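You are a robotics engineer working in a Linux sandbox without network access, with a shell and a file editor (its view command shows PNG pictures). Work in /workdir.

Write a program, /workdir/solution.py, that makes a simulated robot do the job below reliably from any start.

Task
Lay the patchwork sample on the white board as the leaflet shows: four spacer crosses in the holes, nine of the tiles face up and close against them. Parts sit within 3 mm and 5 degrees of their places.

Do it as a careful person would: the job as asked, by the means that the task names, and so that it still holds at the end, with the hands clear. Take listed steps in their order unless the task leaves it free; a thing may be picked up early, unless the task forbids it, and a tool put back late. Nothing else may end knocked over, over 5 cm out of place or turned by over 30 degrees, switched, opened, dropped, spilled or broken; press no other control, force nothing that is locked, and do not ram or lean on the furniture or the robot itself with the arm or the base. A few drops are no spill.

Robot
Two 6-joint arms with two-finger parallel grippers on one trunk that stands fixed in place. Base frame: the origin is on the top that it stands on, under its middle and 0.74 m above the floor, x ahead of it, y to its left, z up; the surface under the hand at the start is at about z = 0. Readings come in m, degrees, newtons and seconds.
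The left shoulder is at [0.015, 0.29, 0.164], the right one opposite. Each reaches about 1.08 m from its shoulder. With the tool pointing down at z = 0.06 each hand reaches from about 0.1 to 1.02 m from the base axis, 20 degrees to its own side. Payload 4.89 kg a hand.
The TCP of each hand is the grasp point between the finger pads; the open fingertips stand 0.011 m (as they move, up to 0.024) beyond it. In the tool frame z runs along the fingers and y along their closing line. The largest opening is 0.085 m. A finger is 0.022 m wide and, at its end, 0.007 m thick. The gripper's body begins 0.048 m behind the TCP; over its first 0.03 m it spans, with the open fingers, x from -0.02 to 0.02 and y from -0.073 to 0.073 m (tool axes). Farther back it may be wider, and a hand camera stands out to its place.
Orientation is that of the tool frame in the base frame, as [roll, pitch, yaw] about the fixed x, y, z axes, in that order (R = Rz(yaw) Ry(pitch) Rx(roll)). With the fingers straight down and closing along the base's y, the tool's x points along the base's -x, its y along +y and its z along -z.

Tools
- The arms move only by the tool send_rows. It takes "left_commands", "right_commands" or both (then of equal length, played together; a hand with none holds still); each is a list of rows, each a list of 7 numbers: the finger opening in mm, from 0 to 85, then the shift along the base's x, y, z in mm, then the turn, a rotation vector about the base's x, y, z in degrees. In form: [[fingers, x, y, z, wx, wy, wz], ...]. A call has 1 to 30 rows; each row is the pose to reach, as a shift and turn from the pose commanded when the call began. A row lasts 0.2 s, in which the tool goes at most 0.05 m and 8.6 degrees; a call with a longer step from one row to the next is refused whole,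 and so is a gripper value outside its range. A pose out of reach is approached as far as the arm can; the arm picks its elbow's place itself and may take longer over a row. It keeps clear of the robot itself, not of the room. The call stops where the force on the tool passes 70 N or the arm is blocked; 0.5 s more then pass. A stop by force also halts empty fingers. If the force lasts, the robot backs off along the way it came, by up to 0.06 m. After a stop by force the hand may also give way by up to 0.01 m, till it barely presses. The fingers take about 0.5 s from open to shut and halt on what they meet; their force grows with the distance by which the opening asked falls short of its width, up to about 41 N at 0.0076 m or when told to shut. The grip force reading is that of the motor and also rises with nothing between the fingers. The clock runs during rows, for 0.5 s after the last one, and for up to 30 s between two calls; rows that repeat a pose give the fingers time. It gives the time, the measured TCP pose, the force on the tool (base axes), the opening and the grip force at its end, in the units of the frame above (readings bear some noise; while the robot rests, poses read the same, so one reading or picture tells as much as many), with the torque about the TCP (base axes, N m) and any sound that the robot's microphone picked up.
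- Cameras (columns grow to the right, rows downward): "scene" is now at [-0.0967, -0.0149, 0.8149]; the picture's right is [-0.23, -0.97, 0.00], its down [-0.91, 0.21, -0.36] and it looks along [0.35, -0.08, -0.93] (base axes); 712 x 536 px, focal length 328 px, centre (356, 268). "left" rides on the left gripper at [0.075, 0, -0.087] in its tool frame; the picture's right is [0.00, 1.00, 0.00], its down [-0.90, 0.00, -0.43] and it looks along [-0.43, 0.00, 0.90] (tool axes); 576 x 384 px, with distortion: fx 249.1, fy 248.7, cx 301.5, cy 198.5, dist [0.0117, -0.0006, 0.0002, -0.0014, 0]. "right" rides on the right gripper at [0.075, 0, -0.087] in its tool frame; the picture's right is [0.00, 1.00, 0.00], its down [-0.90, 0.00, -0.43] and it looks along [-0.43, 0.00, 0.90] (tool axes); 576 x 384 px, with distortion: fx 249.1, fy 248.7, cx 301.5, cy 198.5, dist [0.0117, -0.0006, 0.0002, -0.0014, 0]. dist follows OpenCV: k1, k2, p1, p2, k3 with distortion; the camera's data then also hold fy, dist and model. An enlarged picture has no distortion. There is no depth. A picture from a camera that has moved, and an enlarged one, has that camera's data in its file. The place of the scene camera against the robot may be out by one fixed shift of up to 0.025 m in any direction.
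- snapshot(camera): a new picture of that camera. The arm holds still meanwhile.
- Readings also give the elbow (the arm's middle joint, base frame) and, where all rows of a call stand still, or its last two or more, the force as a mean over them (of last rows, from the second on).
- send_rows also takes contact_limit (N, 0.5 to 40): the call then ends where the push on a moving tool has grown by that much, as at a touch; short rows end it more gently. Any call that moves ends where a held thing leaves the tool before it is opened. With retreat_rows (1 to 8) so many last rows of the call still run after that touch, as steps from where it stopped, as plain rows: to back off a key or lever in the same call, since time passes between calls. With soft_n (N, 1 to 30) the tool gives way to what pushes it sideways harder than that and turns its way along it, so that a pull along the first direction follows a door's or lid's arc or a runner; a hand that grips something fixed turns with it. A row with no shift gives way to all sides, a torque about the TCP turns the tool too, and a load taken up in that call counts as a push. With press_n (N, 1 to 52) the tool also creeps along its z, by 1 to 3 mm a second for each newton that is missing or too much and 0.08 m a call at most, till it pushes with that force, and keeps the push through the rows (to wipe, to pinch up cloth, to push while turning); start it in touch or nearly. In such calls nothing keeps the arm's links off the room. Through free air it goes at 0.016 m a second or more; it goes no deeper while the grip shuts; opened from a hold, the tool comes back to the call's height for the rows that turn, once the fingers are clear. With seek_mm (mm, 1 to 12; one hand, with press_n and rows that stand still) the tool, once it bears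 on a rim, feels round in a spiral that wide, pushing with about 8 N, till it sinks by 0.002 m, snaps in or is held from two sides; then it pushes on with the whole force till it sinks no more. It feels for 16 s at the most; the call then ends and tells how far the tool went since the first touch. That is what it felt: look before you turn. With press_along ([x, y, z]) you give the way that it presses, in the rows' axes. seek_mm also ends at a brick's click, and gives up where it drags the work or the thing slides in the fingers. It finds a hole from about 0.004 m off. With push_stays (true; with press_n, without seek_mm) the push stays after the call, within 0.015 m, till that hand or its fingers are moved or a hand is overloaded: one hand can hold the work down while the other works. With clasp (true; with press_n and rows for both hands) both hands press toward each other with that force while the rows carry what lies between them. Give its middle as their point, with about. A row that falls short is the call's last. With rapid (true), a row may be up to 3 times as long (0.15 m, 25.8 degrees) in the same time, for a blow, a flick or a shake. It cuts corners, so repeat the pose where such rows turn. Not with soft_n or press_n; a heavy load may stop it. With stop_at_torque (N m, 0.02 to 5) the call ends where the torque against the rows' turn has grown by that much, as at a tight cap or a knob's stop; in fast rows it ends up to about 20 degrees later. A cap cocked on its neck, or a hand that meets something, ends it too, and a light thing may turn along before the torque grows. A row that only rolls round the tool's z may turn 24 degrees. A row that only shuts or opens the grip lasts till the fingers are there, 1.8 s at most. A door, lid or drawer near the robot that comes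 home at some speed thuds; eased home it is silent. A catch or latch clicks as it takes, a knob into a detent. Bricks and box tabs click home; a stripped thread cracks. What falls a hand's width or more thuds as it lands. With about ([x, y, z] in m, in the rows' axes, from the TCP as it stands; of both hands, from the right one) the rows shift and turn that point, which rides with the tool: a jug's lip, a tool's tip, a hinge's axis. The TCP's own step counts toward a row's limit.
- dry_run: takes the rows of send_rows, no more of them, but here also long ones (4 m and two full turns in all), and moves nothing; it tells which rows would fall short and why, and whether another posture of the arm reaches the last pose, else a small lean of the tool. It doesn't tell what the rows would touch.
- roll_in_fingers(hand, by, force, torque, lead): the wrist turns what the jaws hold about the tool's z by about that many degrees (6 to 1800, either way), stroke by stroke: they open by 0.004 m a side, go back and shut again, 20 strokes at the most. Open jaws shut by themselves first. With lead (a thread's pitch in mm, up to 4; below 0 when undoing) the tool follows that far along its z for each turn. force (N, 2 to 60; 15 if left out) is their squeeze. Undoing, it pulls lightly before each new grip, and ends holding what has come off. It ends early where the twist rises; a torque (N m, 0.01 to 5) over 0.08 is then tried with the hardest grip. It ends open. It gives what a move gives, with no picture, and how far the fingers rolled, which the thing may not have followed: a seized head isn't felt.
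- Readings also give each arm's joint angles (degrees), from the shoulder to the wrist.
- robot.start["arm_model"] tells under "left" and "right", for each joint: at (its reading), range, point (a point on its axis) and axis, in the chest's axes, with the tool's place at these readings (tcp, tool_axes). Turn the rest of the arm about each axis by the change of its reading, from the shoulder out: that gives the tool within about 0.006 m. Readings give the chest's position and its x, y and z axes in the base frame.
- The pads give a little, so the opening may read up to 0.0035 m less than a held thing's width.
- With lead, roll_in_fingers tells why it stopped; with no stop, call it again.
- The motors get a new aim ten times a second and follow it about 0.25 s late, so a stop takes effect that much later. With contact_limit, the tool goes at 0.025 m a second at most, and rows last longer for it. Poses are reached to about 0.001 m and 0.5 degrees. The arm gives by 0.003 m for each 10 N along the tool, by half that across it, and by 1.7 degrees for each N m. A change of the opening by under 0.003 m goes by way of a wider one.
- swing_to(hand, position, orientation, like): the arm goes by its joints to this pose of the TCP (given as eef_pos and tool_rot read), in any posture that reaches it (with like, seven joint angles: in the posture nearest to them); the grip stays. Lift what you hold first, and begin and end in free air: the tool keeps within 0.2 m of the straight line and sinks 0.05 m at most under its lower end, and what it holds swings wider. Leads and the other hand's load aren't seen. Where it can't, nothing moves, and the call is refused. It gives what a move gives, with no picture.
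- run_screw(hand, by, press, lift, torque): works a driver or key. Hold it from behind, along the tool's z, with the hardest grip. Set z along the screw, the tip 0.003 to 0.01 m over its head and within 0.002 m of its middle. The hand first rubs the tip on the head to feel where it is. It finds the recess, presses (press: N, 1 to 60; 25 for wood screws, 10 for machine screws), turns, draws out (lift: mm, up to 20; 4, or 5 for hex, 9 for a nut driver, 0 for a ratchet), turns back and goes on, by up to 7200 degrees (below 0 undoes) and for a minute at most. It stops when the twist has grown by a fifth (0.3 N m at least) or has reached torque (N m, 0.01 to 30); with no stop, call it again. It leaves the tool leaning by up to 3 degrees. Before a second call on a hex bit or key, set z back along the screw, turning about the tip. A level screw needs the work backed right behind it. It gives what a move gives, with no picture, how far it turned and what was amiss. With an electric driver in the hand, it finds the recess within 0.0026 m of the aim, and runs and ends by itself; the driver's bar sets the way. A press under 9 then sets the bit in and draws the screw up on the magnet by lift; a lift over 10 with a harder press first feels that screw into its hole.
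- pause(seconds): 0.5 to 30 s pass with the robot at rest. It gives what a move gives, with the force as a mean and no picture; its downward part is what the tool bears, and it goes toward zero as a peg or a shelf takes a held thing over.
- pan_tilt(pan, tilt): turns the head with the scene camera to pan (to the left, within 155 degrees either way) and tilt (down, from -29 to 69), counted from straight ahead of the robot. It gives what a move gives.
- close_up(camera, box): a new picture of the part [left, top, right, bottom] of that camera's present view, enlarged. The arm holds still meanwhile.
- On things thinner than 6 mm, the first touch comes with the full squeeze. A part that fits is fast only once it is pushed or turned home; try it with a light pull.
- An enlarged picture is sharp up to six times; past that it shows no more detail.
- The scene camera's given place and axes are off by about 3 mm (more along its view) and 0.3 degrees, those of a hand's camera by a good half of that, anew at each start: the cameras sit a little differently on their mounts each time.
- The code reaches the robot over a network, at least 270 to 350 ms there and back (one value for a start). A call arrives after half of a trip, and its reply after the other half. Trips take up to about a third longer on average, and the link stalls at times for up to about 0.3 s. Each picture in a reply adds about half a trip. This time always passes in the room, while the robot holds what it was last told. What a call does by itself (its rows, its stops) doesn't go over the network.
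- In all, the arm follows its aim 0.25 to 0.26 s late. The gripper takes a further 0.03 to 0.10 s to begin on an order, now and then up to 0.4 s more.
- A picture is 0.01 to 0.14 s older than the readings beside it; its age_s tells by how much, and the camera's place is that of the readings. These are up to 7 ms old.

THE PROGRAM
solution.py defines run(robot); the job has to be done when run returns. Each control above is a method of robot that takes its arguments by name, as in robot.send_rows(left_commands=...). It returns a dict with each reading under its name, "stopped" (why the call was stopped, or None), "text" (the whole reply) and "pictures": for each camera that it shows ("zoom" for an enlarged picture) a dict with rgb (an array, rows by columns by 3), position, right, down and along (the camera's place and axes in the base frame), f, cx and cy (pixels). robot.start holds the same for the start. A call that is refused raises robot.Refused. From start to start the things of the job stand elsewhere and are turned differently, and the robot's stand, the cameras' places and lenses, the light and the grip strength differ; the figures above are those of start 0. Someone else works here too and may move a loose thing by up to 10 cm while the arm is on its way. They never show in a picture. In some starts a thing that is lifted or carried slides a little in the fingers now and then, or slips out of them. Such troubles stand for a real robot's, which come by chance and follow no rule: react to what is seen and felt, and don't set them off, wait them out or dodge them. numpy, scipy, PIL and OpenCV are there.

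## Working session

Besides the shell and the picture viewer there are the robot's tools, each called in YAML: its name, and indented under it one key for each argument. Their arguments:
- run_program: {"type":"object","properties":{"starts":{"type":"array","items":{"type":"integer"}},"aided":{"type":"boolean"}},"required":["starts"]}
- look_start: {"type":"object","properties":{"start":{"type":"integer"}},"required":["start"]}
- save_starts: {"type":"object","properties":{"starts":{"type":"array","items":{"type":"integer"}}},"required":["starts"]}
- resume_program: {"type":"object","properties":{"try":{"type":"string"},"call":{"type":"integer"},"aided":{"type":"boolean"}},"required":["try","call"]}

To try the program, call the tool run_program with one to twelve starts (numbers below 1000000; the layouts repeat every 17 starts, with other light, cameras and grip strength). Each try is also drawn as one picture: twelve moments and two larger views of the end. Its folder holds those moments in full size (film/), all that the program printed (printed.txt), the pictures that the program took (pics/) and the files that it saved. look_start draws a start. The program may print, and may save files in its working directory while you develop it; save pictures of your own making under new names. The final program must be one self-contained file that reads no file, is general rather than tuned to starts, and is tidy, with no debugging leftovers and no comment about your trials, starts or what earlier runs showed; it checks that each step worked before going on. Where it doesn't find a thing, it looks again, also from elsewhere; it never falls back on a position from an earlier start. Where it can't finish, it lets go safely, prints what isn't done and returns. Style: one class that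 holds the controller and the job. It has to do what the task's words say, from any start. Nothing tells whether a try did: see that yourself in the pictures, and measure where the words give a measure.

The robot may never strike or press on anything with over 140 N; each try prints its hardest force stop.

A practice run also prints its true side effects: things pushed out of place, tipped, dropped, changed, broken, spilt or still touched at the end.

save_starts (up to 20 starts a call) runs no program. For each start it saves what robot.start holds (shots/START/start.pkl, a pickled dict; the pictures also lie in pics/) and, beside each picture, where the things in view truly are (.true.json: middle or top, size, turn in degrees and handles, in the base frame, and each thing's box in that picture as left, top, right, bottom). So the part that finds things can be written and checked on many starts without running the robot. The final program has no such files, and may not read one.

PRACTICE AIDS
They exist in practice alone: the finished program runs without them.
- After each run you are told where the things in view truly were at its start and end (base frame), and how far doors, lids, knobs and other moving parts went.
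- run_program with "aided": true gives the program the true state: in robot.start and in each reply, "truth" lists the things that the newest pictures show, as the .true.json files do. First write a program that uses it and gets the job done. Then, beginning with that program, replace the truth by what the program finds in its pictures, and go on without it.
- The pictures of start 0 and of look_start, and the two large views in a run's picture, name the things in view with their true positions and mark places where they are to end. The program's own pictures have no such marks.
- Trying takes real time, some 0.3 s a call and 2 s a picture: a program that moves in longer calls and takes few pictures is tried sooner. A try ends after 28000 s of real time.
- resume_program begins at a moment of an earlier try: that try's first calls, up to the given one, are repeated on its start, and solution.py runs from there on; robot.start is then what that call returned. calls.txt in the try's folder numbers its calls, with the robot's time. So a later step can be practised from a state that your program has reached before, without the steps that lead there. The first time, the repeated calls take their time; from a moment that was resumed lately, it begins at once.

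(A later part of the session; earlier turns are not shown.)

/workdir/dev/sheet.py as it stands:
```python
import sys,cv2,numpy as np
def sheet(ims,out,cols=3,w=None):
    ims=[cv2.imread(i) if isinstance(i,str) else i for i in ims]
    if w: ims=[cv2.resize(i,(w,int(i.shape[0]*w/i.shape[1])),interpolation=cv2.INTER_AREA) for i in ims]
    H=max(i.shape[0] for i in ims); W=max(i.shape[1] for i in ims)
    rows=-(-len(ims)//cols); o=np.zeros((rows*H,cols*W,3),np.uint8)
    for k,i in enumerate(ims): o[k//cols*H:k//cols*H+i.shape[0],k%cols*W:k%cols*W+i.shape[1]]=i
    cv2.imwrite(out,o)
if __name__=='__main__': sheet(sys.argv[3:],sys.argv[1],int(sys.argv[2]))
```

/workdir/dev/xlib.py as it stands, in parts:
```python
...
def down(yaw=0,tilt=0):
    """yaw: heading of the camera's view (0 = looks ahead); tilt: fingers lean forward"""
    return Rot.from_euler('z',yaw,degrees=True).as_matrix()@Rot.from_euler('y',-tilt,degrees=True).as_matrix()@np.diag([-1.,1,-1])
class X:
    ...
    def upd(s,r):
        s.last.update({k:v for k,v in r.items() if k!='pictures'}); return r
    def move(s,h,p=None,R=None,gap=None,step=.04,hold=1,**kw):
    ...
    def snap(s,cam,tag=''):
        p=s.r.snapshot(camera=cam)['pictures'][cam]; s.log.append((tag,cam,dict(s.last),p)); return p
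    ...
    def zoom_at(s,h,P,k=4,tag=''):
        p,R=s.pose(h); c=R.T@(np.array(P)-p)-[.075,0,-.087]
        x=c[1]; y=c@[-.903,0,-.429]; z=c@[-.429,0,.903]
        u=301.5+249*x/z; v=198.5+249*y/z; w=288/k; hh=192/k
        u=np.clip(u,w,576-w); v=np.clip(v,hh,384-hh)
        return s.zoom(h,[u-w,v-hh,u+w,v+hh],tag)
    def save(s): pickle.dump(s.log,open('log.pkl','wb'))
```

run_program:
  starts: [1]

```text
start 1: the program ran to its end; ended at 126 s after 114 calls; force stops 0; side effects: none; picture: runs/006_start1/film.png
truly, at the start (base frame, m): spacer cross middle [0.361, -0.224, 0.018], turned -143.0 degrees; spacer cross middle [0.375, -0.277, 0.018], turned -125.0 degrees; spacer cross middle [0.282, -0.369, 0.018], turned 140.0 degrees; spacer cross middle [0.321, -0.458, 0.018], turned 176.0 degrees; daisy tile middle [0.329, 0.241, 0.005], turned -100.0 degrees; trellis tile middle [0.295, -0.231, 0.005], turned -74.0 degrees; star tile middle [0.06, 0.15, 0.005], turned 135.0 degrees; wheel tile middle [0.06, -0.244, 0.005], turned 144.0 degrees; diamond tile middle [0.418, 0.141, 0.005], turned 77.0 degrees; chequered tile middle [0.168, 0.088, 0.005], turned -19.0 degrees; petal tile middle [0.12, -0.069, 0.005], turned -76.0 degrees; lattice tile middle [0.428, 0.217, 0.005], turned -88.0 degrees; pattern card middle [0.566, -0.371, 0.111], turned -86.0 degrees; leaflet middle [0.577, 0.074, 0.133], turned -87.0 degrees; spacer stand middle [0.42, -0.31, 0.009], turned -90.0 degrees; striped tile middle [0.34, 0.13, 0.005], turned -90.0 degrees
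truly, at the end (base frame, m): spacer cross middle [0.361, -0.224, 0.018], turned -143.0 degrees; spacer cross middle [0.375, -0.277, 0.018], turned -125.0 degrees; spacer cross middle [0.282, -0.369, 0.018], turned 140.0 degrees; spacer cross middle [0.321, -0.458, 0.018], turned 176.0 degrees; daisy tile middle [0.329, 0.241, 0.005], turned -100.0 degrees; trellis tile middle [0.295, -0.231, 0.005], turned -74.0 degrees; star tile middle [0.06, 0.15, 0.005], turned 135.0 degrees; wheel tile middle [0.06, -0.244, 0.005], turned 144.0 degrees; diamond tile middle [0.418, 0.141, 0.005], turned 77.0 degrees; chequered tile middle [0.168, 0.088, 0.005], turned -19.0 degrees; petal tile middle [0.12, -0.069, 0.005], turned -76.0 degrees; square pattern tile middle [0.179, -0.4, 0.005], turned 3.0 degrees; lattice tile middle [0.428, 0.217, 0.005], turned -88.0 degrees; striped tile middle [0.34, 0.13, 0.005], turned -90.0 degrees; leaflet middle [0.577, 0.074, 0.133], turned -87.0 degrees; cube pattern tile middle [0.25, 0.22, 0.005], turned -90.0 degrees
98  0.    0.    0.  ] [327.  -42.9  80.6] [ 3.3  2.5 -3.5] [0. 0. 0.]
rnd [ 2.14 -2.8   1.38  0.    0.    0.  ] [329.2 -46.5  82.1] [ 2.2 -3.6  1.5] [0. 0. 0.]
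rnd [-1.95  2.18  0.25  0.    0.    0.  ] [326.2 -45.1  82.8] [-3.   1.4  0.7] [ 0.  -0.1  0. ]
rnd [-1.2  -0.46 -2.83  0.    0.    0.  ] [325.2 -44.8  80. ] [-1.   0.3 -2.8] [-0.   0.1 -0. ]
rnd [-2.25  1.02  0.88  0.    0.    0.  ] [323.5 -43.3  81.3] [-1.7  1.5  1.3] [ 0.  -0.1  0. ]
rnd [ 0.69 -0.7   2.98  0.    0.    0.  ] [324.1 -45.2  84.2] [ 0.6 -1.9  2.9] [-0.   0.1 -0. ]
rnd [2.89 1.11 0.9  0.   0.   0.  ] [326.3 -44.3  85.3] [2.2 0.9 1.1] [0. 0. 0.]
rnd [ 1.13 -0.67 -2.19  0.    0.    0.  ] [327.8 -44.5  82.5] [ 1.5 -0.2 -2.8] [0. 0. 0.]
rnd [ 1.33  0.15 -1.14  0.    0.    0.  ] [329.4 -44.8  80.9] [ 1.6 -0.3 -1.6] [0. 0. 0.]
rnd [-0.08  2.34  2.6   0.    0.    0.  ] [328.6 -42.3  83.5] [-0.8  2.5  2.6] [ 0.  -0.1  0. ]
rnd [-0.85  0.43 -1.07  0.    0.    0.  ] [327.6 -42.5  83.3] [-1.  -0.2 -0.2] [-0.   0.1 -0. ]
rnd [ 0.57 -0.97 -0.65  0.    0.    0.  ] [328.7 -43.4  82.5] [ 1.1 -0.9 -0.8] [0. 0. 0.]
rnd [ 2.34 -1.64  0.74  0.    0.    0.  ] [330.9 -45.   83.5] [ 2.2 -1.6  1. ] [0. 0. 0.]
rnd [-2.5   2.    1.72  0.    0.    0.  ] [328.8 -43.3  85.5] [-2.1  1.7  2. ] [ 0.  -0.1  0. ]
rnd [-1.56  2.26 -2.65  0.    0.    0.  ] [327.6 -40.5  82.4] [-1.2  2.8 -3.1] [-0.   0.1 -0. ]
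rnd [-0.98 -2.1  -0.3   0.    0.    0.  ] [326.4 -42.3  81.4] [-1.2 -1.8 -1. ] [ 0.  -0.1  0. ]
rnd [ 1.78 -1.62 -2.69  0.    0.    0.  ] [327.7 -44.4  78.4] [ 1.3 -2.1 -3. ] [-0.   0.1 -0. ]
rnd [-0.57 -1.81 -2.46  0.    0.    0.  ] [327.8 -45.3  76.6] [ 0.1 -0.9 -1.8] [0. 0. 0.]
rnd [ 0.48 -1.21  1.03  0.    0.    0.  ] [327.4 -46.8  77.6] [-0.4 -1.5  1. ] [ 0.  -0.1  0. ]
rnd [-1.8   2.65 -0.81  0.    0.    0.  ] [325.5 -44.5  76.5] [-1.9  2.3 -1.1] [-0.   0.1 -0. ]
rnd [-2.37  0.77  2.56  0.    0.    0.  ] [322.9 -43.4  79.4] [-2.6  1.1  2.9] [ 0.  -0.1  0. ]
rnd [-0.36  2.73 -0.    0.    0.    0.  ] [322.2 -41.6  78.8] [-0.7  1.8 -0.6] [-0.   0.1 -0. ]
rnd [-0.45  0.72  2.97  0.    0.    0.  ] [322.5 -40.4  82.5] [0.3 1.2 3.7] [ 0.  -0.1  0. ]
rnd [ 2.69 -0.24  1.55  0.    0.    0.  ] [325.7 -39.8  83.4] [3.2 0.6 0.9] [-0.   0.1 -0. ]
rnd [-0.02  0.18  1.71  0.    0.    0.  ] [325.7 -39.7  85.8] [0.  0.1 2.4] [ 0.  -0.1  0. ]
rnd [-0.51  1.41  1.27  0.    0.    0.  ] [324.8 -38.7  86.7] [-0.9  1.   0.9] [0. 0. 0.]
rnd [ 2.59 -2.31  1.37  0.    0.    0.  ] [327.1 -41.   88.5] [ 2.3 -2.3  1.8] [ 0.1  0.1 -0. ]
```

```bash
cd /workdir; cat runs/006_start1/printed.txt | tail -n +5 | tr -s ' ' | sed 's/ 0\. 0\. 0\. *\]/]/; s/\[ /[/g'
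```

```text
x.1 [0.1 0. 0.] [319.3 -50.1 84.4] [0.2 -0.2 -1. ] [0.1 -0. -0. ]
x.1 [0.1 0. 0.] [320.5 -49.1 84.3] [1.2 1. -0.1] [0. 0. 0.]
x.1 [0.1 0. 0.] [320.4 -49.1 84.3] [-0.1 0. 0. ] [0. 0. 0.]
x.1 [0.1 0. 0.] [320.5 -49.1 84.3] [0.1 0. 0. ] [0. 0. 0.]
x.1 [0.1 0. 0.] [320.5 -49.1 84.3] [0. 0. 0.] [0. 0. 0.]
x.1 [0.1 0. 0.] [321.1 -48.6 84.3] [0.6 0.5 0. ] [0. 0. 0.]
x.1 [0.1 0. 0.] [321.1 -48.6 84.3] [0. 0. 0.] [0. 0. 0.]
x.1 [0.1 0. 0.] [321.1 -48.6 84.3] [0. 0. 0.] [0. 0. 0.]
x.45 [0.45 0. 0.] [322.2 -48.6 84.4] [1.1 0. 0.1] [0. 0. 0.]
x.45 [0.45 0. 0.] [322.2 -48.6 84.4] [0. 0. 0.] [0. 0. 0.]
x.45 [0.45 0. 0.] [322.2 -48.6 84.4] [0. 0. 0.] [0. 0. 0.]
x.45 [0.45 0. 0.] [323.2 -49. 84.5] [1. -0.4 0.1] [0. 0. 0.]
x.45 [0.45 0. 0.] [324.2 -49.1 84.4] [1. -0.1 -0.1] [0. 0. 0.]
x.45 [0.45 0. 0.] [324.1 -49.1 84.4] [-0.1 0. 0. ] [0. 0. 0.]
x.45 [0.45 0. 0.] [325.1 -49.1 84.2] [1. 0. -0.2] [0. 0. 0.]
x.45 [0.45 0. 0.] [325.4 -48.6 84.3] [0.3 0.5 0.1] [0. 0. 0.]
x.6 [-0.6 0. 0.] [325.4 -48.5 84.3] [0. 0.1 0. ] [0. 0. 0.]
x.6 [-0.6 0. 0.] [324.6 -48.5 84.4] [-0.8 0. 0.1] [-0. -0.1 0. ]
x.6 [-0.6 0. 0.] [323.6 -49.3 84.3] [-1. -0.8 -0.1] [0. 0. 0.]
x.6 [-0.6 0. 0.] [323.6 -49.3 84.3] [0. 0. 0.] [0. 0.1 -0. ]
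x.6 [-0.6 0. 0.] [322.5 -49. 84.3] [-1.1 0.3 0. ] [-0. -0.1 0. ]
x.6 [-0.6 0. 0.] [321.7 -48. 84.2] [-0.8 1. -0.1] [0. 0. 0.]
x.6 [-0.6 0. 0.] [321.8 -48.1 84.2] [0.1 -0.1 0. ] [0. 0.1 -0. ]
x.6 [-0.6 0. 0.] [320. -47.8 84. ] [-1.8 0.3 -0.2] [-0. -0.1 0. ]
z [0 0 3 0 0 0] [320.1 -47.9 86.6] [0.1 -0.1 2.6] [0. 0.1 -0. ]
z [0 0 -3 0 0 0] [320.3 -47.8 84. ] [0.2 0.1 -2.6] [0. 0. 0.]
z [0 0 3 0 0 0] [320. -47.7 87.6] [-0.3 0.1 3.6] [-0. -0.1 0. ]
z [0 0 -3 0 0 0] [320.8 -47.8 84.9] [0.8 -0.1 -2.7] [0. 0.1 -0. ]
z [0 0 3 0 0 0] [320.6 -47.9 87.9] [-0.2 -0.1 3. ] [0. 0. 0.]
z [0 0 -3 0 0 0] [320.7 -47.8 84.8] [0.1 0.1 -3.1] [0. 0. 0.]
z [0 0 3 0 0 0] [320.6 -48.8 87. ] [-0.1 -1. 2.2] [0. 0. 0.]
z [0 0 -3 0 0 0] [321.6 -48.9 83.8] [1. -0.1 -3.2] [0. 0. 0.]
z [0 0 3 0 0 0] [320.5 -48.7 86.8] [-1.1 0.2 3. ] [0. 0. 0.]
z [0 0 -3 0 0 0] [320.6 -48.7 84.2] [0.1 0. -2.6] [0. 0. 0.]
zero [0 0 0 0 0 0] [320.5 -48.8 84.3] [-0.1 -0.1 0.1] [0. 0. 0.]
zero [0 0 0 0 0 0] [320.5 -48.8 84.2] [0. 0. -0.1] [0. 0. 0.]
zero [0 0 0 0 0 0] [320.5 -48.8 84.2] [0. 0. 0.] [0. 0. 0.]
zero [0 0 0 0 0 0] [320.5 -48.7 84.2] [0. 0.1 0. ] [0. 0. 0.]
zero [0 0 0 0 0 0] [320.5 -48.8 84.2] [0. -0.1 0. ] [0. 0. 0.]
zero [0 0 0 0 0 0] [320.5 -48.8 84.2] [0. 0. 0.] [0. 0. 0.]
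rot [0. 0. 0. 0.2 0. 0. ] [320.5 -48.8 84.2] [0. 0. 0.] [0. 0. 0.]
rot [0. 0. 0. 0.2 0. 0. ] [320.6 -48.9 84.2] [0.1 -0.1 0. ] [0.5 -0.1 -0. ]
rot [0. 0. 0. 0.2 0. 0. ] [320.5 -48.8 84.2] [-0.1 0.1 0. ] [0. 0. 0.]
rot [0. 0. 0. 0.2 0. 0. ] [320.5 -48.8 84.2] [0. 0. 0.] [0. 0. 0.]
rot [0. 0. 0. -0.2 0. 0. ] [320.5 -48.8 84.2] [0. 0. 0.] [0. 0. 0.]
rot [0. 0. 0. -0.2 0. 0. ] [320.5 -48.8 84.2] [0. 0. 0.] [0. 0. 0.]
rot [0. 0. 0. -0.2 0. 0. ] [320.5 -48.8 84.2] [0. 0. 0.] [0. 0. 0.]
rot [0. 0. 0. -0.2 0. 0. ] [320.5 -48.7 84.2] [0. 0.1 0. ] [-0.5 0.1 0. ]
about [0.3 0. 0.] [320.5 -48.7 84.2] [0. 0. 0.] [0. 0. 0.]
about [0.3 0. 0.] [320.5 -48.7 84.2] [0. 0. 0.] [0. 0. 0.]
about [0.3 0. 0.] [320.5 -48.7 84.2] [0. 0. 0.] [0. 0. 0.]
about [0.3 0. 0.] [321.7 -47.7 84. ] [1.2 1. -0.2] [0. 0. 0.]
about [0.3 0. 0.] [322.8 -48.1 84.2] [1.1 -0.4 0.2] [0. 0. 0.]
about [0.3 0. 0.] [322.8 -48. 84.2] [0. 0.1 0. ] [0. 0. 0.]
about [0.3 0. 0.] [322.8 -48. 84.2] [0. 0. 0.] [0. 0. 0.]
about [0.3 0. 0.] [322.8 -48. 84.2] [0. 0. 0.] [0. 0. 0.]
cl [-0.3 0. 0.] [322.8 -48. 84.2] [0. 0. 0.] [0. 0. 0.]
cl [-0.3 0. 0.] [322.8 -48. 84.2] [0. 0. 0.] [0. 0. 0.]
cl [-0.3 0. 0.] [322.8 -48. 84.2] [0. 0. 0.] [0. 0. 0.]
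cl [-0.3 0. 0.] [322.8 -48. 84.2] [0. 0. 0.] [0. 0. 0.]
cl [-0.3 0. 0.] [321.7 -47.6 84.1] [-1.1 0.4 -0.1] [0. -0.1 0. ]
cl [-0.3 0. 0.] [321.8 -47.7 84.1] [0.1 -0.1 0. ] [-0. 0.1 -0. ]
cl [-0.3 0. 0.] [320.8 -48.6 84.1] [-1. -0.9 0. ] [0. -0.1 0. ]
cl [-0.3 0. 0.] [321. -48.5 84. ] [0.2 0.1 -0.1] [-0. 0.1 -0. ]
soft [0.3 0. 0.] [321. -48.5 84. ] [0. 0. 0.] [0. 0. 0.]
soft [0.3 0. 0.] [321. -48.5 84. ] [0. 0. 0.] [0. 0. 0.]
soft [0.3 0. 0.] [321. -48.5 84. ] [0. 0. 0.] [0. 0. 0.]
soft [0.3 0. 0.] [322.2 -48.6 83.9] [1.2 -0.1 -0.1] [0. 0. 0.]
soft [0.3 0. 0.] [322.2 -48.6 83.9] [0. 0. 0.] [0. 0. 0.]
soft [0.3 0. 0.] [322.2 -48.6 83.9] [0. 0. 0.] [0. 0. 0.]
soft [0.3 0. 0.] [322.9 -48.9 83.9] [0.7 -0.3 0. ] [0. 0. 0.]
soft [0.3 0. 0.] [322.9 -48.9 84. ] [0. 0. 0.1] [0. 0. 0.]
back [0.3 0. 0.] [323.3 -47.6 83.6] [0.4 1.3 -0.4] [0. 0. 0.]
back [0.3 0. 0.] [323.4 -49. 83.9] [0.1 -1.4 0.3] [0. -0.1 0. ]
back [0.3 0. 0.] [323.4 -49. 83.8] [0. 0. -0.1] [0. 0. 0.]
back [0.3 0. 0.] [323.9 -49.2 84.3] [0.5 -0.2 0.5] [-0. 0.1 -0. ]
back [0.3 0. 0.] [324.7 -48.1 85. ] [0.8 1.1 0.7] [0. 0. 0.]
back [0.3 0. 0.] [324.4 -48. 85. ] [-0.3 0.1 0. ] [0. -0.1 0. ]
back [0.3 0. 0.] [325.1 -48.2 84.9] [0.7 -0.2 -0.1] [0. 0. 0.]
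back [0.3 0. 0.] [325.8 -47.3 84.3] [0.7 0.9 -0.6] [0. 0. 0.]
rnd [0.82 -1.38 -2.75] [325.9 -49.3 82.2] [0.1 -2. -2.1] [0. 0. 0.]
rnd [-2.9 1.88 2.48] [322.7 -47.1 84.3] [-3.2 2.2 2.1] [0. 0. 0.]
rnd [0.64 1.38 0.26] [323.7 -45.4 84.1] [1. 1.7 -0.2] [-0. 0.1 -0. ]
rnd [2.61 1.9 -2.98] [327. -42.9 80.6] [3.3 2.5 -3.5] [0. 0. 0.]
rnd [2.14 -2.8 1.38] [329.2 -46.5 82.1] [2.2 -3.6 1.5] [0. 0. 0.]
rnd [-1.95 2.18 0.25] [326.2 -45.1 82.8] [-3. 1.4 0.7] [0. -0.1 0. ]
rnd [-1.2 -0.46 -2.83] [325.2 -44.8 80. ] [-1. 0.3 -2.8] [-0. 0.1 -0. ]
rnd [-2.25 1.02 0.88] [323.5 -43.3 81.3] [-1.7 1.5 1.3] [0. -0.1 0. ]
rnd [0.69 -0.7 2.98] [324.1 -45.2 84.2] [0.6 -1.9 2.9] [-0. 0.1 -0. ]
rnd [2.89 1.11 0.9] [326.3 -44.3 85.3] [2.2 0.9 1.1] [0. 0. 0.]
rnd [1.13 -0.67 -2.19] [327.8 -44.5 82.5] [1.5 -0.2 -2.8] [0. 0. 0.]
rnd [1.33 0.15 -1.14] [329.4 -44.8 80.9] [1.6 -0.3 -1.6] [0. 0. 0.]
rnd [-0.08 2.34 2.6] [328.6 -42.3 83.5] [-0.8 2.5 2.6] [0. -0.1 0. ]
rnd [-0.85 0.43 -1.07] [327.6 -42.5 83.3] [-1. -0.2 -0.2] [-0. 0.1 -0. ]
rnd [0.57 -0.97 -0.65] [328.7 -43.4 82.5] [1.1 -0.9 -0.8] [0. 0. 0.]
rnd [2.34 -1.64 0.74] [330.9 -45. 83.5] [2.2 -1.6 1. ] [0. 0. 0.]
rnd [-2.5 2. 1.72] [328.8 -43.3 85.5] [-2.1 1.7 2. ] [0. -0.1 0. ]
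rnd [-1.56 2.26 -2.65] [327.6 -40.5 82.4] [-1.2 2.8 -3.1] [-0. 0.1 -0. ]
rnd [-0.98 -2.1 -0.3] [326.4 -42.3 81.4] [-1.2 -1.8 -1. ] [0. -0.1 0. ]
rnd [1.78 -1.62 -2.69] [327.7 -44.4 78.4] [1.3 -2.1 -3. ] [-0. 0.1 -0. ]
rnd [-0.57 -1.81 -2.46] [327.8 -45.3 76.6] [0.1 -0.9 -1.8] [0. 0. 0.]
rnd [0.48 -1.21 1.03] [327.4 -46.8 77.6] [-0.4 -1.5 1. ] [0. -0.1 0. ]
rnd [-1.8 2.65 -0.81] [325.5 -44.5 76.5] [-1.9 2.3 -1.1] [-0. 0.1 -0. ]
rnd [-2.37 0.77 2.56] [322.9 -43.4 79.4] [-2.6 1.1 2.9] [0. -0.1 0. ]
rnd [-0.36 2.73 -0.] [322.2 -41.6 78.8] [-0.7 1.8 -0.6] [-0. 0.1 -0. ]
rnd [-0.45 0.72 2.97] [322.5 -40.4 82.5] [0.3 1.2 3.7] [0. -0.1 0. ]
rnd [2.69 -0.24 1.55] [325.7 -39.8 83.4] [3.2 0.6 0.9] [-0. 0.1 -0. ]
rnd [-0.02 0.18 1.71] [325.7 -39.7 85.8] [0. 0.1 2.4] [0. -0.1 0. ]
rnd [-0.51 1.41 1.27] [324.8 -38.7 86.7] [-0.9 1. 0.9] [0. 0. 0.]
rnd [2.59 -2.31 1.37] [327.1 -41. 88.5] [2.3 -2.3 1.8] [0.1 0.1 -0. ]
```

```bash
cd /workdir; cat > dev/t4.py <<'E'
import pickle,numpy as np,cv2
O=pickle.load(open('runs/006_start1/log.pkl','rb'))
C=np.cumsum([o[1][:3] for o in O],0); A=np.array([o[4] for o in O])*1000; E=A-C; E-=E.mean(0)
print(E.std(0),E[-30:].std(0), [np.corrcoef(E[-29:,k],E[-30:-1,k])[0,1] for k in range(3)])
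D=np.array([o[1][:3] for o in O]); print([np.corrcoef(E[-30:,k],np.sign(D[-30:,k]))[0,1] for k in range(3)])
for k in range(3):
    print([(round(per,2),round(abs(np.exp(2j*np.pi*A[-38:,k]/per).mean()),2)) for per in (.5,.8,.9,1,1.1,1.2)])
im=np.full((600,1400,3),255,np.uint8)
for k in range(3):
    for j in (-1,0,1): cv2.line(im,(0,100+200*k+60*j),(1400,100+200*k+60*j),(200,200,200))
    for i in range(len(O)):
        cv2.circle(im,(10+i*12,int(100+200*k-E[i,k]*60)),3,(0,0,0),-1)
        if i==0 or O[i][0]!=O[i-1][0]: cv2.putText(im,O[i][0],(10+i*12,12),0,.5,(0,0,255)); cv2.line(im,(4+i*12,0),(4+i*12,600),(200,200,255))
cv2.imwrite('view/a.png',im)
E
python3 dev/t4.py
```

```text
[0.46172364 0.55329531 0.31765148] [0.41542913 0.57254281 0.41740234] [np.float64(0.34312330610887176), np.float64(0.5522884967557208), np.float64(0.37882238257094614)]
[np.float64(0.20565187096440177), np.float64(-0.03816155088646856), np.float64(0.2515329711005853)]
[(0.5, np.float64(0.15)), (0.8, np.float64(0.1)), (0.9, np.float64(0.1)), (1, np.float64(0.15)), (1.1, np.float64(0.13)), (1.2, np.float64(0.09))]
[(0.5, np.float64(0.13)), (0.8, np.float64(0.13)), (0.9, np.float64(0.19)), (1, np.float64(0.22)), (1.1, np.float64(0.12)), (1.2, np.float64(0.24))]
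[(0.5, np.float64(0.2)), (0.8, np.float64(0.14)), (0.9, np.float64(0.16)), (1, np.float64(0.24)), (1.1, np.float64(0.12)), (1.2, np.float64(0.18))]
```

View /workdir/view/a.png

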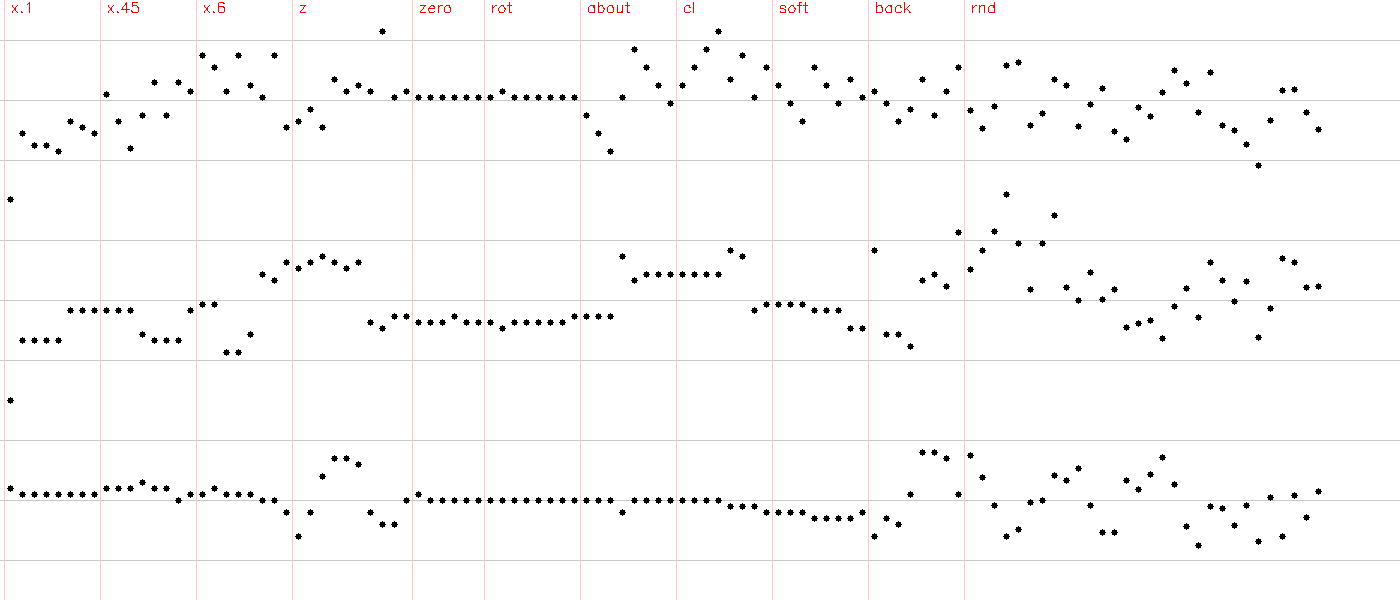

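```bash
cd /workdir; cat dev/xlib.py - > solution.py <<'E'
def run(robot):
    x=X(robot)
    x.move('right',[.40,-.37,.33],down()); x.move('left',[.4,.3,.33],down())
    x.move('left',[.33,.2,.15],down())
    x.move('right',[.36,-.12,.17],down(90,50)); x.snap('right','hand'); x.zoom_at('right',[.31,.2,.24],2.2,'hand')
    x.move('left',[.33,.2,.15],down(-90)); x.zoom_at('right',[.33,.15,.24],2.2,'hand')
    x.move('left',[.4,.3,.33],down())
    x.move('right',[.33,-.05,.17],down(170,50)); x.snap('right','mast')
    x.move('right',[.3,-.15,.2],down(90,0));
    x.move('right',[.12,-.15,.2],down(110,45)); x.snap('right','mast')
    x.move('right',[.3,-.2,.15],down(90))
    # diagonal grasp of an upright cross
    c=np.array([.361,-.224,0]); R=down(-143+45+90)
    x.move('right',c+[0,0,.08],R,gap=36,hold=3); x.zoom_at('right',c+[0,0,.018],3.5,'cross')
    x.move('right',c+[0,0,.0425],R,step=.005)
    x.move('right',c+[0,0,.0425],R); x.zoom_at('right',c+[0,0,.018],3.5,'pre')
    r=x.upd(robot.send_rows(right_commands=[[g,0,0,0,0,0,0] for g in (28,22,18,14,10,6,0,0,0)])); x.gap['right']=0; print(r['text'])
    x.zoom_at('right',c+[0,0,.018],3.5,'held')
    x.move('right',c+[0,0,.09],R); x.zoom_at('right',c+[0,0,.066],3.5,'held')
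    h=np.array([.3205-.028,-.0497-.028,.018])
    x.move('right',h+[0,0,.07],down(45));
    x.move('right',h+[0,0,.046],down(45));x.move('right',h+[0,0,.046],down(45)); x.zoom_at('right',h+[0,0,.018],3,'held')
    for k in range(6):
        r=x.upd(robot.send_rows(right_commands=[[0,0,0,0,0,0,0]]*2,press_n=2)); print('press',r['right_eef_pos'],r['right_wrist_force'],r['stopped'],r['time_s'])
        if k==0: print(r['text'])
    x.zoom_at('right',h+[0,0,.018],3,'held')
    r=x.upd(robot.send_rows(right_commands=[[0,0,0,0,0,0,0]]*4,press_n=8,seek_mm=3)); print(r['text'])
    x.zoom_at('right',h+[0,0,.018],3,'held')
    x.move('right',gap=30,hold=4); x.move('right',h+[0,0,.08]);x.zoom_at('right',h+[0,0,.018],3,'set')
    x.save()
E
```

```text
(no output)
```

run_program:
  starts: [1]

```text
start 1: the program ran to its end; ended at 69 s after 40 calls; force stops 0; side effects: none; picture: runs/007_start1/film.png
truly, at the start (base frame, m): spacer cross middle [0.361, -0.224, 0.018], turned -143.0 degrees; spacer cross middle [0.375, -0.277, 0.018], turned -125.0 degrees; spacer cross middle [0.282, -0.369, 0.018], turned 140.0 degrees; spacer cross middle [0.321, -0.458, 0.018], turned 176.0 degrees; daisy tile middle [0.329, 0.241, 0.005], turned -100.0 degrees; trellis tile middle [0.295, -0.231, 0.005], turned -74.0 degrees; star tile middle [0.06, 0.15, 0.005], turned 135.0 degrees; wheel tile middle [0.06, -0.244, 0.005], turned 144.0 degrees; diamond tile middle [0.418, 0.141, 0.005], turned 77.0 degrees; chequered tile middle [0.168, 0.088, 0.005], turned -19.0 degrees; petal tile middle [0.12, -0.069, 0.005], turned -76.0 degrees; lattice tile middle [0.428, 0.217, 0.005], turned -88.0 degrees; pattern card middle [0.566, -0.371, 0.111],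 turned -86.0 degrees; leaflet middle [0.577, 0.074, 0.133], turned -87.0 degrees; spacer stand middle [0.42, -0.31, 0.009], turned -90.0 degrees; striped tile middle [0.34, 0.13, 0.005], turned -90.0 degrees
truly, at the end (base frame, m): spacer cross middle [0.292, -0.078, 0.027], turned -90.0 degrees; spacer cross middle [0.282, -0.369, 0.018], turned 140.0 degrees; spacer cross middle [0.321, -0.458, 0.018], turned 176.0 degrees; daisy tile middle [0.329, 0.241, 0.005], turned -100.0 degrees; trellis tile middle [0.295, -0.231, 0.005], turned -74.0 degrees; star tile middle [0.06, 0.15, 0.005], turned 135.0 degrees; wheel tile middle [0.06, -0.244, 0.005], turned 144.0 degrees; diamond tile middle [0.418, 0.141, 0.005], turned 77.0 degrees; chequered tile middle [0.168, 0.088, 0.005], turned -19.0 degrees; petal tile middle [0.12, -0.069, 0.005], turned -76.0 degrees; square pattern tile middle [0.179, -0.4, 0.005], turned 3.0 degrees; lattice tile middle [0.428, 0.217, 0.005], turned -88.0 degrees; striped tile middle [0.34, 0.13, 0.005], turned -90.0 degrees; spacer stand middle [0.42, -0.31, 0.009], turned -90.0 degrees; cube pattern tile middle [0.25, 0.22, 0.005], turned -90.0 degrees; leaflet middle [0.577, 0.074, 0.133], turned -87.0 degrees
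.3986, 0.3011, 0.3296]
left_tool_rot: [-179.8, 0.1, -179.9]
left_wrist_force: [-0.5, -0.3, -0.7]
left_mean force: [0.05, -0.01, 0.16]
left_ft_torque: [-0.01, -0.01, -0.02]
left_finger_gap: 0.0851
left_grasp_force: 0.0
left_joint angles: [-2.7, -22.0, 0.0, 110.0, 88.1, 89.8, -2.6]
left_elbow: [-0.0997, 0.4082, 0.5574]
right_eef_pos: [0.2923, -0.078, 0.0629]
right_tool_rot: [-179.8, 0.1, -135.2]
right_wrist_force: [-0.3, 0.0, 0.1]
right_mean force: [0.03, -0.05, -0.49]
right_ft_torque: [0.0, -0.02, -0.01]
right_finger_gap: 0.0117
right_grasp_force: 25.0
right_joint angles: [37.0, 2.7, 0.0, 133.6, 136.5, 90.2, -7.7]
right_elbow: [0.0705, -0.4019, 0.5886]
right joints allow a turn about the tool's z of: [180.0, -160.0]
chest position: [0.0002, 0.0001, 0.1641]
chest axes: [[1.0, 0.0, 0.0], [0.0, 1.0, 0.0], [0.0, 0.0, 1.0]]
head pan, tilt: [-9.0, 67.6]
press [0.2922, -0.0778, 0.0615] [0.0, 0.5, 0.3] None 53.1
press [0.2923, -0.0778, 0.0605] [0.2, -0.3, -0.9] None 54.3
press [0.2924, -0.0778, 0.0587] [-0.1, 0.2, 0.1] None 55.6
press [0.2924, -0.0777, 0.0586] [-1.3, 0.1, 2.6] None 56.8
press [0.2923, -0.0779, 0.056] [0.5, -0.2, -0.1] None 58.0
time_s: 64.3
left_eef_pos: [0.3986, 0.301, 0.3296]
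left_tool_rot: [-179.8, 0.1, -179.9]
left_wrist_force: [0.2, -1.1, 0.4]
left_mean force: [0.1, 0.07, 0.0]
left_ft_torque: [0.01, 0.01, 0.01]
left_finger_gap: 0.0851
left_grasp_force: 0.0
left_joint angles: [-2.7, -22.0, 0.0, 110.0, 88.1, 89.8, -2.6]
left_elbow: [-0.0997, 0.4082, 0.5574]
right_eef_pos: [0.2924, -0.0785, 0.0511]
right_tool_rot: [179.5, 0.6, -135.2]
right_wrist_force: [-0.3, 0.8, 1.2]
right_mean force: [-0.54, -0.55, 7.03]
right_ft_torque: [0.0, 0.0, 0.0]
right_finger_gap: 0.0117
right_grasp_force: 24.8
right_joint angles: [36.5, 4.1, 0.0, 134.8, 139.5, 89.4, -8.3]
right_elbow: [0.0797, -0.397, 0.5895]
right joints allow a turn about the tool's z of: [180.0, -160.0]
the right tool went since the first touch: [0.0001, -0.0011, 0.0002]
chest position: [0.0002, 0.0001, 0.1641]
chest axes: [[1.0, 0.0, 0.0], [0.0, 1.0, 0.0], [0.0, 0.0, 1.0]]
head pan, tilt: [-9.0, 67.6]
stopped in row 4 (right hand): it sank and bears again, or is held from two sides; the commanded pose is now the measured one
move right [ 0.2924 -0.0785  0.0511] err [0. 0. 0.] [0. 0. 0.] None [0.3, 0.0, -0.3] 0.0298 [36.4, 4.1, 0.0, 134.9, 139.5, 89.4, -8.3]
move right [ 0.2925 -0.0777  0.098 ] err [-0.2 -0.1 -1.1] [0. 0. 0.] None [-0.7, 0.2, 0.5] 0.0298 [36.5, -1.8, 0.0, 131.6, 130.3, 89.4, -8.2]
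```

```bash
cd /workdir; grep -vE "^left|^chest|^head" runs/007_start1/printed.txt | cut -c1-330; cd runs/007_start1/pics; f=($(ls *.png | tail -n +4)); python3 /workdir/dev/sheet.py /workdir/view/a.png 3 ${f[@]:0:5};  python3 /workdir/dev/sheet.py /workdir/view/b.png 3 ${f[@]:6:2} ${f[@]:9:4}
```

```text
move right [ 0.4  -0.37  0.33] err [0.1 0.1 0.1] [-0.2 -0.2  0.1] None [-0.2, 0.2, -0.3] 0.0856 [-14.4, -24.4, 0.0, 111.3, 87.2, 90.1, -14.5]
move left [0.4  0.3  0.33] err [ 0.9 -2.9  1. ] [-0.1 -0.1 -0. ] None [-1.1, -0.1, -0.4] 0.0851 [-1.9, -21.4, 0.0, 109.5, 88.1, 89.9, -1.9]
move left [0.33 0.2  0.15] err [-1.3  1.1 -1.8] [0. 0. 0.] None [0.5, -0.2, 0.1] 0.0851 [16.5, -17.7, 0.0, 134.8, 117.1, 90.0, 16.5]
move right [ 0.36 -0.12  0.17] err [-1.  -0.9  0.1] [-0.2  0.5 -0.1] None [-0.3, 0.2, 0.1] 0.0856 [-3.8, -16.5, 0.0, 143.6, 122.2, 40.4, -95.9]
move left [0.33 0.2  0.15] err [0.6 1.2 0.4] [ 0.1 -0.  -0.3] None [-0.3, 0.1, 0.6] 0.0851 [16.4, -17.6, 0.0, 134.4, 116.7, 90.1, -73.9]
move left [0.4  0.3  0.33] err [-1.4  1.2 -0.3] [-0.2 -0.1  0.2] None [-0.3, 0.5, 0.3] 0.0851 [-2.7, -22.0, 0.0, 110.0, 88.1, 89.8, -2.6]
move right [ 0.33 -0.05  0.17] err [1.1 0.1 0.6] [ 0.2 -0.2  0.3] None [0.4, -0.2, 0.9] 0.0856 [23.0, 17.3, 0.0, 98.8, 71.3, 65.4, -157.6]
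move right [ 0.3  -0.15  0.2 ] err [-0.6  0.7 -0.1] [ 0.4 -0.2 -0. ] None [-0.2, -0.3, 0.5] 0.0856 [26.6, -19.0, 0.0, 127.5, 108.9, 89.8, -63.4]
move right [ 0.12 -0.15  0.2 ] err [10.6  1.4 -2.5] [-2.4 -0.3 -0.8] None [1.0, 0.2, -0.7] 0.0856 [-8.3, -61.4, 0.0, 144.4, 59.6, 53.3, -125.1]
move right [ 0.3  -0.2   0.15] err [-1.8  1.6  2.1] [ 0.2 -0.1  0.1] None [0.1, -0.2, 0.1] 0.0856 [18.5, -22.2, 0.0, 136.9, 114.8, 89.9, -71.6]
move right [ 0.361 -0.224  0.08 ] err [-0.2 -2.4 -1.1] [0.  0.2 0. ] None [-0.4, 0.3, 0.5] 0.0357 [10.7, -7.8, 0.0, 140.1, 132.1, 89.9, 18.7]
move right [ 0.361  -0.224   0.0425] err [ 0.4 -0.4  1.6] [-0.  -0.3  0. ] None [0.9, -0.5, -0.7] 0.0357 [11.2, -2.2, 0.0, 142.8, 140.8, 90.1, 19.2]
move right [ 0.361  -0.224   0.0425] err [-0.1  0.4 -0.8] [0.  0.2 0. ] None [0.1, 0.6, -0.7] 0.0357 [11.2, -1.7, 0.0, 142.7, 140.8, 89.9, 19.2]
time_s: 42.7
right_eef_pos: [0.3609, -0.2236, 0.0417]
right_tool_rot: [-180.0, -0.2, 172.0]
right_wrist_force: [-0.2, -0.2, -0.5]
right_mean force: [0.03, -0.03, 0.18]
right_ft_torque: [-0.04, 0.0, -0.03]
right_finger_gap: 0.0117
right_grasp_force: 24.5
right_joint angles: [11.2, -1.7, 0.0, 142.7, 140.8, 89.9, 19.2]
right_elbow: [0.0427, -0.4141, 0.5858]
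right joints allow a turn about the tool's z of: [150.0, -190.0]
move right [ 0.361 -0.224  0.09 ] err [ 0.6 -1.4 -0.1] [ 0.1 -0.   0. ] None [-0.7, -0.5, 0.1] 0.0117 [10.8, -9.2, 0.0, 139.1, 130.0, 89.9, 18.9]
move right [ 0.2925 -0.0777  0.088 ] err [-0.3  0.9  1.1] [-0.1 -0.2 -0.2] None [-0.1, 0.2, 0.0] 0.0117 [37.2, -0.4, 0.0, 131.6, 131.3, 90.2, -7.6]
move right [ 0.2925 -0.0777  0.064 ] err [-0.1 -1.1 -0.8] [-0.   0.3  0.3] None [0.2, 0.3, -0.6] 0.0117 [36.7, 2.7, 0.0, 133.6, 136.0, 89.8, -8.5]
move right [ 0.2925 -0.0777  0.064 ] err [-0.3  0.1  0.1] [-0.1 -0.2 -0.2] None [-0.1, -0.5, 0.1] 0.0117 [37.0, 2.6, 0.0, 133.5, 136.3, 90.2, -7.7]
press [0.2923, -0.078, 0.0629] [-0.3, 0.0, 0.1] None 51.9
time_s: 51.9
right_eef_pos: [0.2923, -0.078, 0.0629]
right_tool_rot: [-179.8, 0.1, -135.2]
right_wrist_force: [-0.3, 0.0, 0.1]
right_mean force: [0.03, -0.05, -0.49]
right_ft_torque: [0.0, -0.02, -0.01]
right_finger_gap: 0.0117
right_grasp_force: 25.0
right_joint angles: [37.0, 2.7, 0.0, 133.6, 136.5, 90.2, -7.7]
right_elbow: [0.0705, -0.4019, 0.5886]
right joints allow a turn about the tool's z of: [180.0, -160.0]
press [0.2922, -0.0778, 0.0615] [0.0, 0.5, 0.3] None 53.1
press [0.2923, -0.0778, 0.0605] [0.2, -0.3, -0.9] None 54.3
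press [0.2924, -0.0778, 0.0587] [-0.1, 0.2, 0.1] None 55.6
press [0.2924, -0.0777, 0.0586] [-1.3, 0.1, 2.6] None 56.8
press [0.2923, -0.0779, 0.056] [0.5, -0.2, -0.1] None 58.0
time_s: 64.3
right_eef_pos: [0.2924, -0.0785, 0.0511]
right_tool_rot: [179.5, 0.6, -135.2]
right_wrist_force: [-0.3, 0.8, 1.2]
right_mean force: [-0.54, -0.55, 7.03]
right_ft_torque: [0.0, 0.0, 0.0]
right_finger_gap: 0.0117
right_grasp_force: 24.8
right_joint angles: [36.5, 4.1, 0.0, 134.8, 139.5, 89.4, -8.3]
right_elbow: [0.0797, -0.397, 0.5895]
right joints allow a turn about the tool's z of: [180.0, -160.0]
the right tool went since the first touch: [0.0001, -0.0011, 0.0002]
stopped in row 4 (right hand): it sank and bears again, or is held from two sides; the commanded pose is now the measured one
move right [ 0.2924 -0.0785  0.0511] err [0. 0. 0.] [0. 0. 0.] None [0.3, 0.0, -0.3] 0.0298 [36.4, 4.1, 0.0, 134.9, 139.5, 89.4, -8.3]
move right [ 0.2925 -0.0777  0.098 ] err [-0.2 -0.1 -1.1] [0. 0. 0.] None [-0.7, 0.2, 0.5] 0.0298 [36.5, -1.8, 0.0, 131.6, 130.3, 89.4, -8.2]
```

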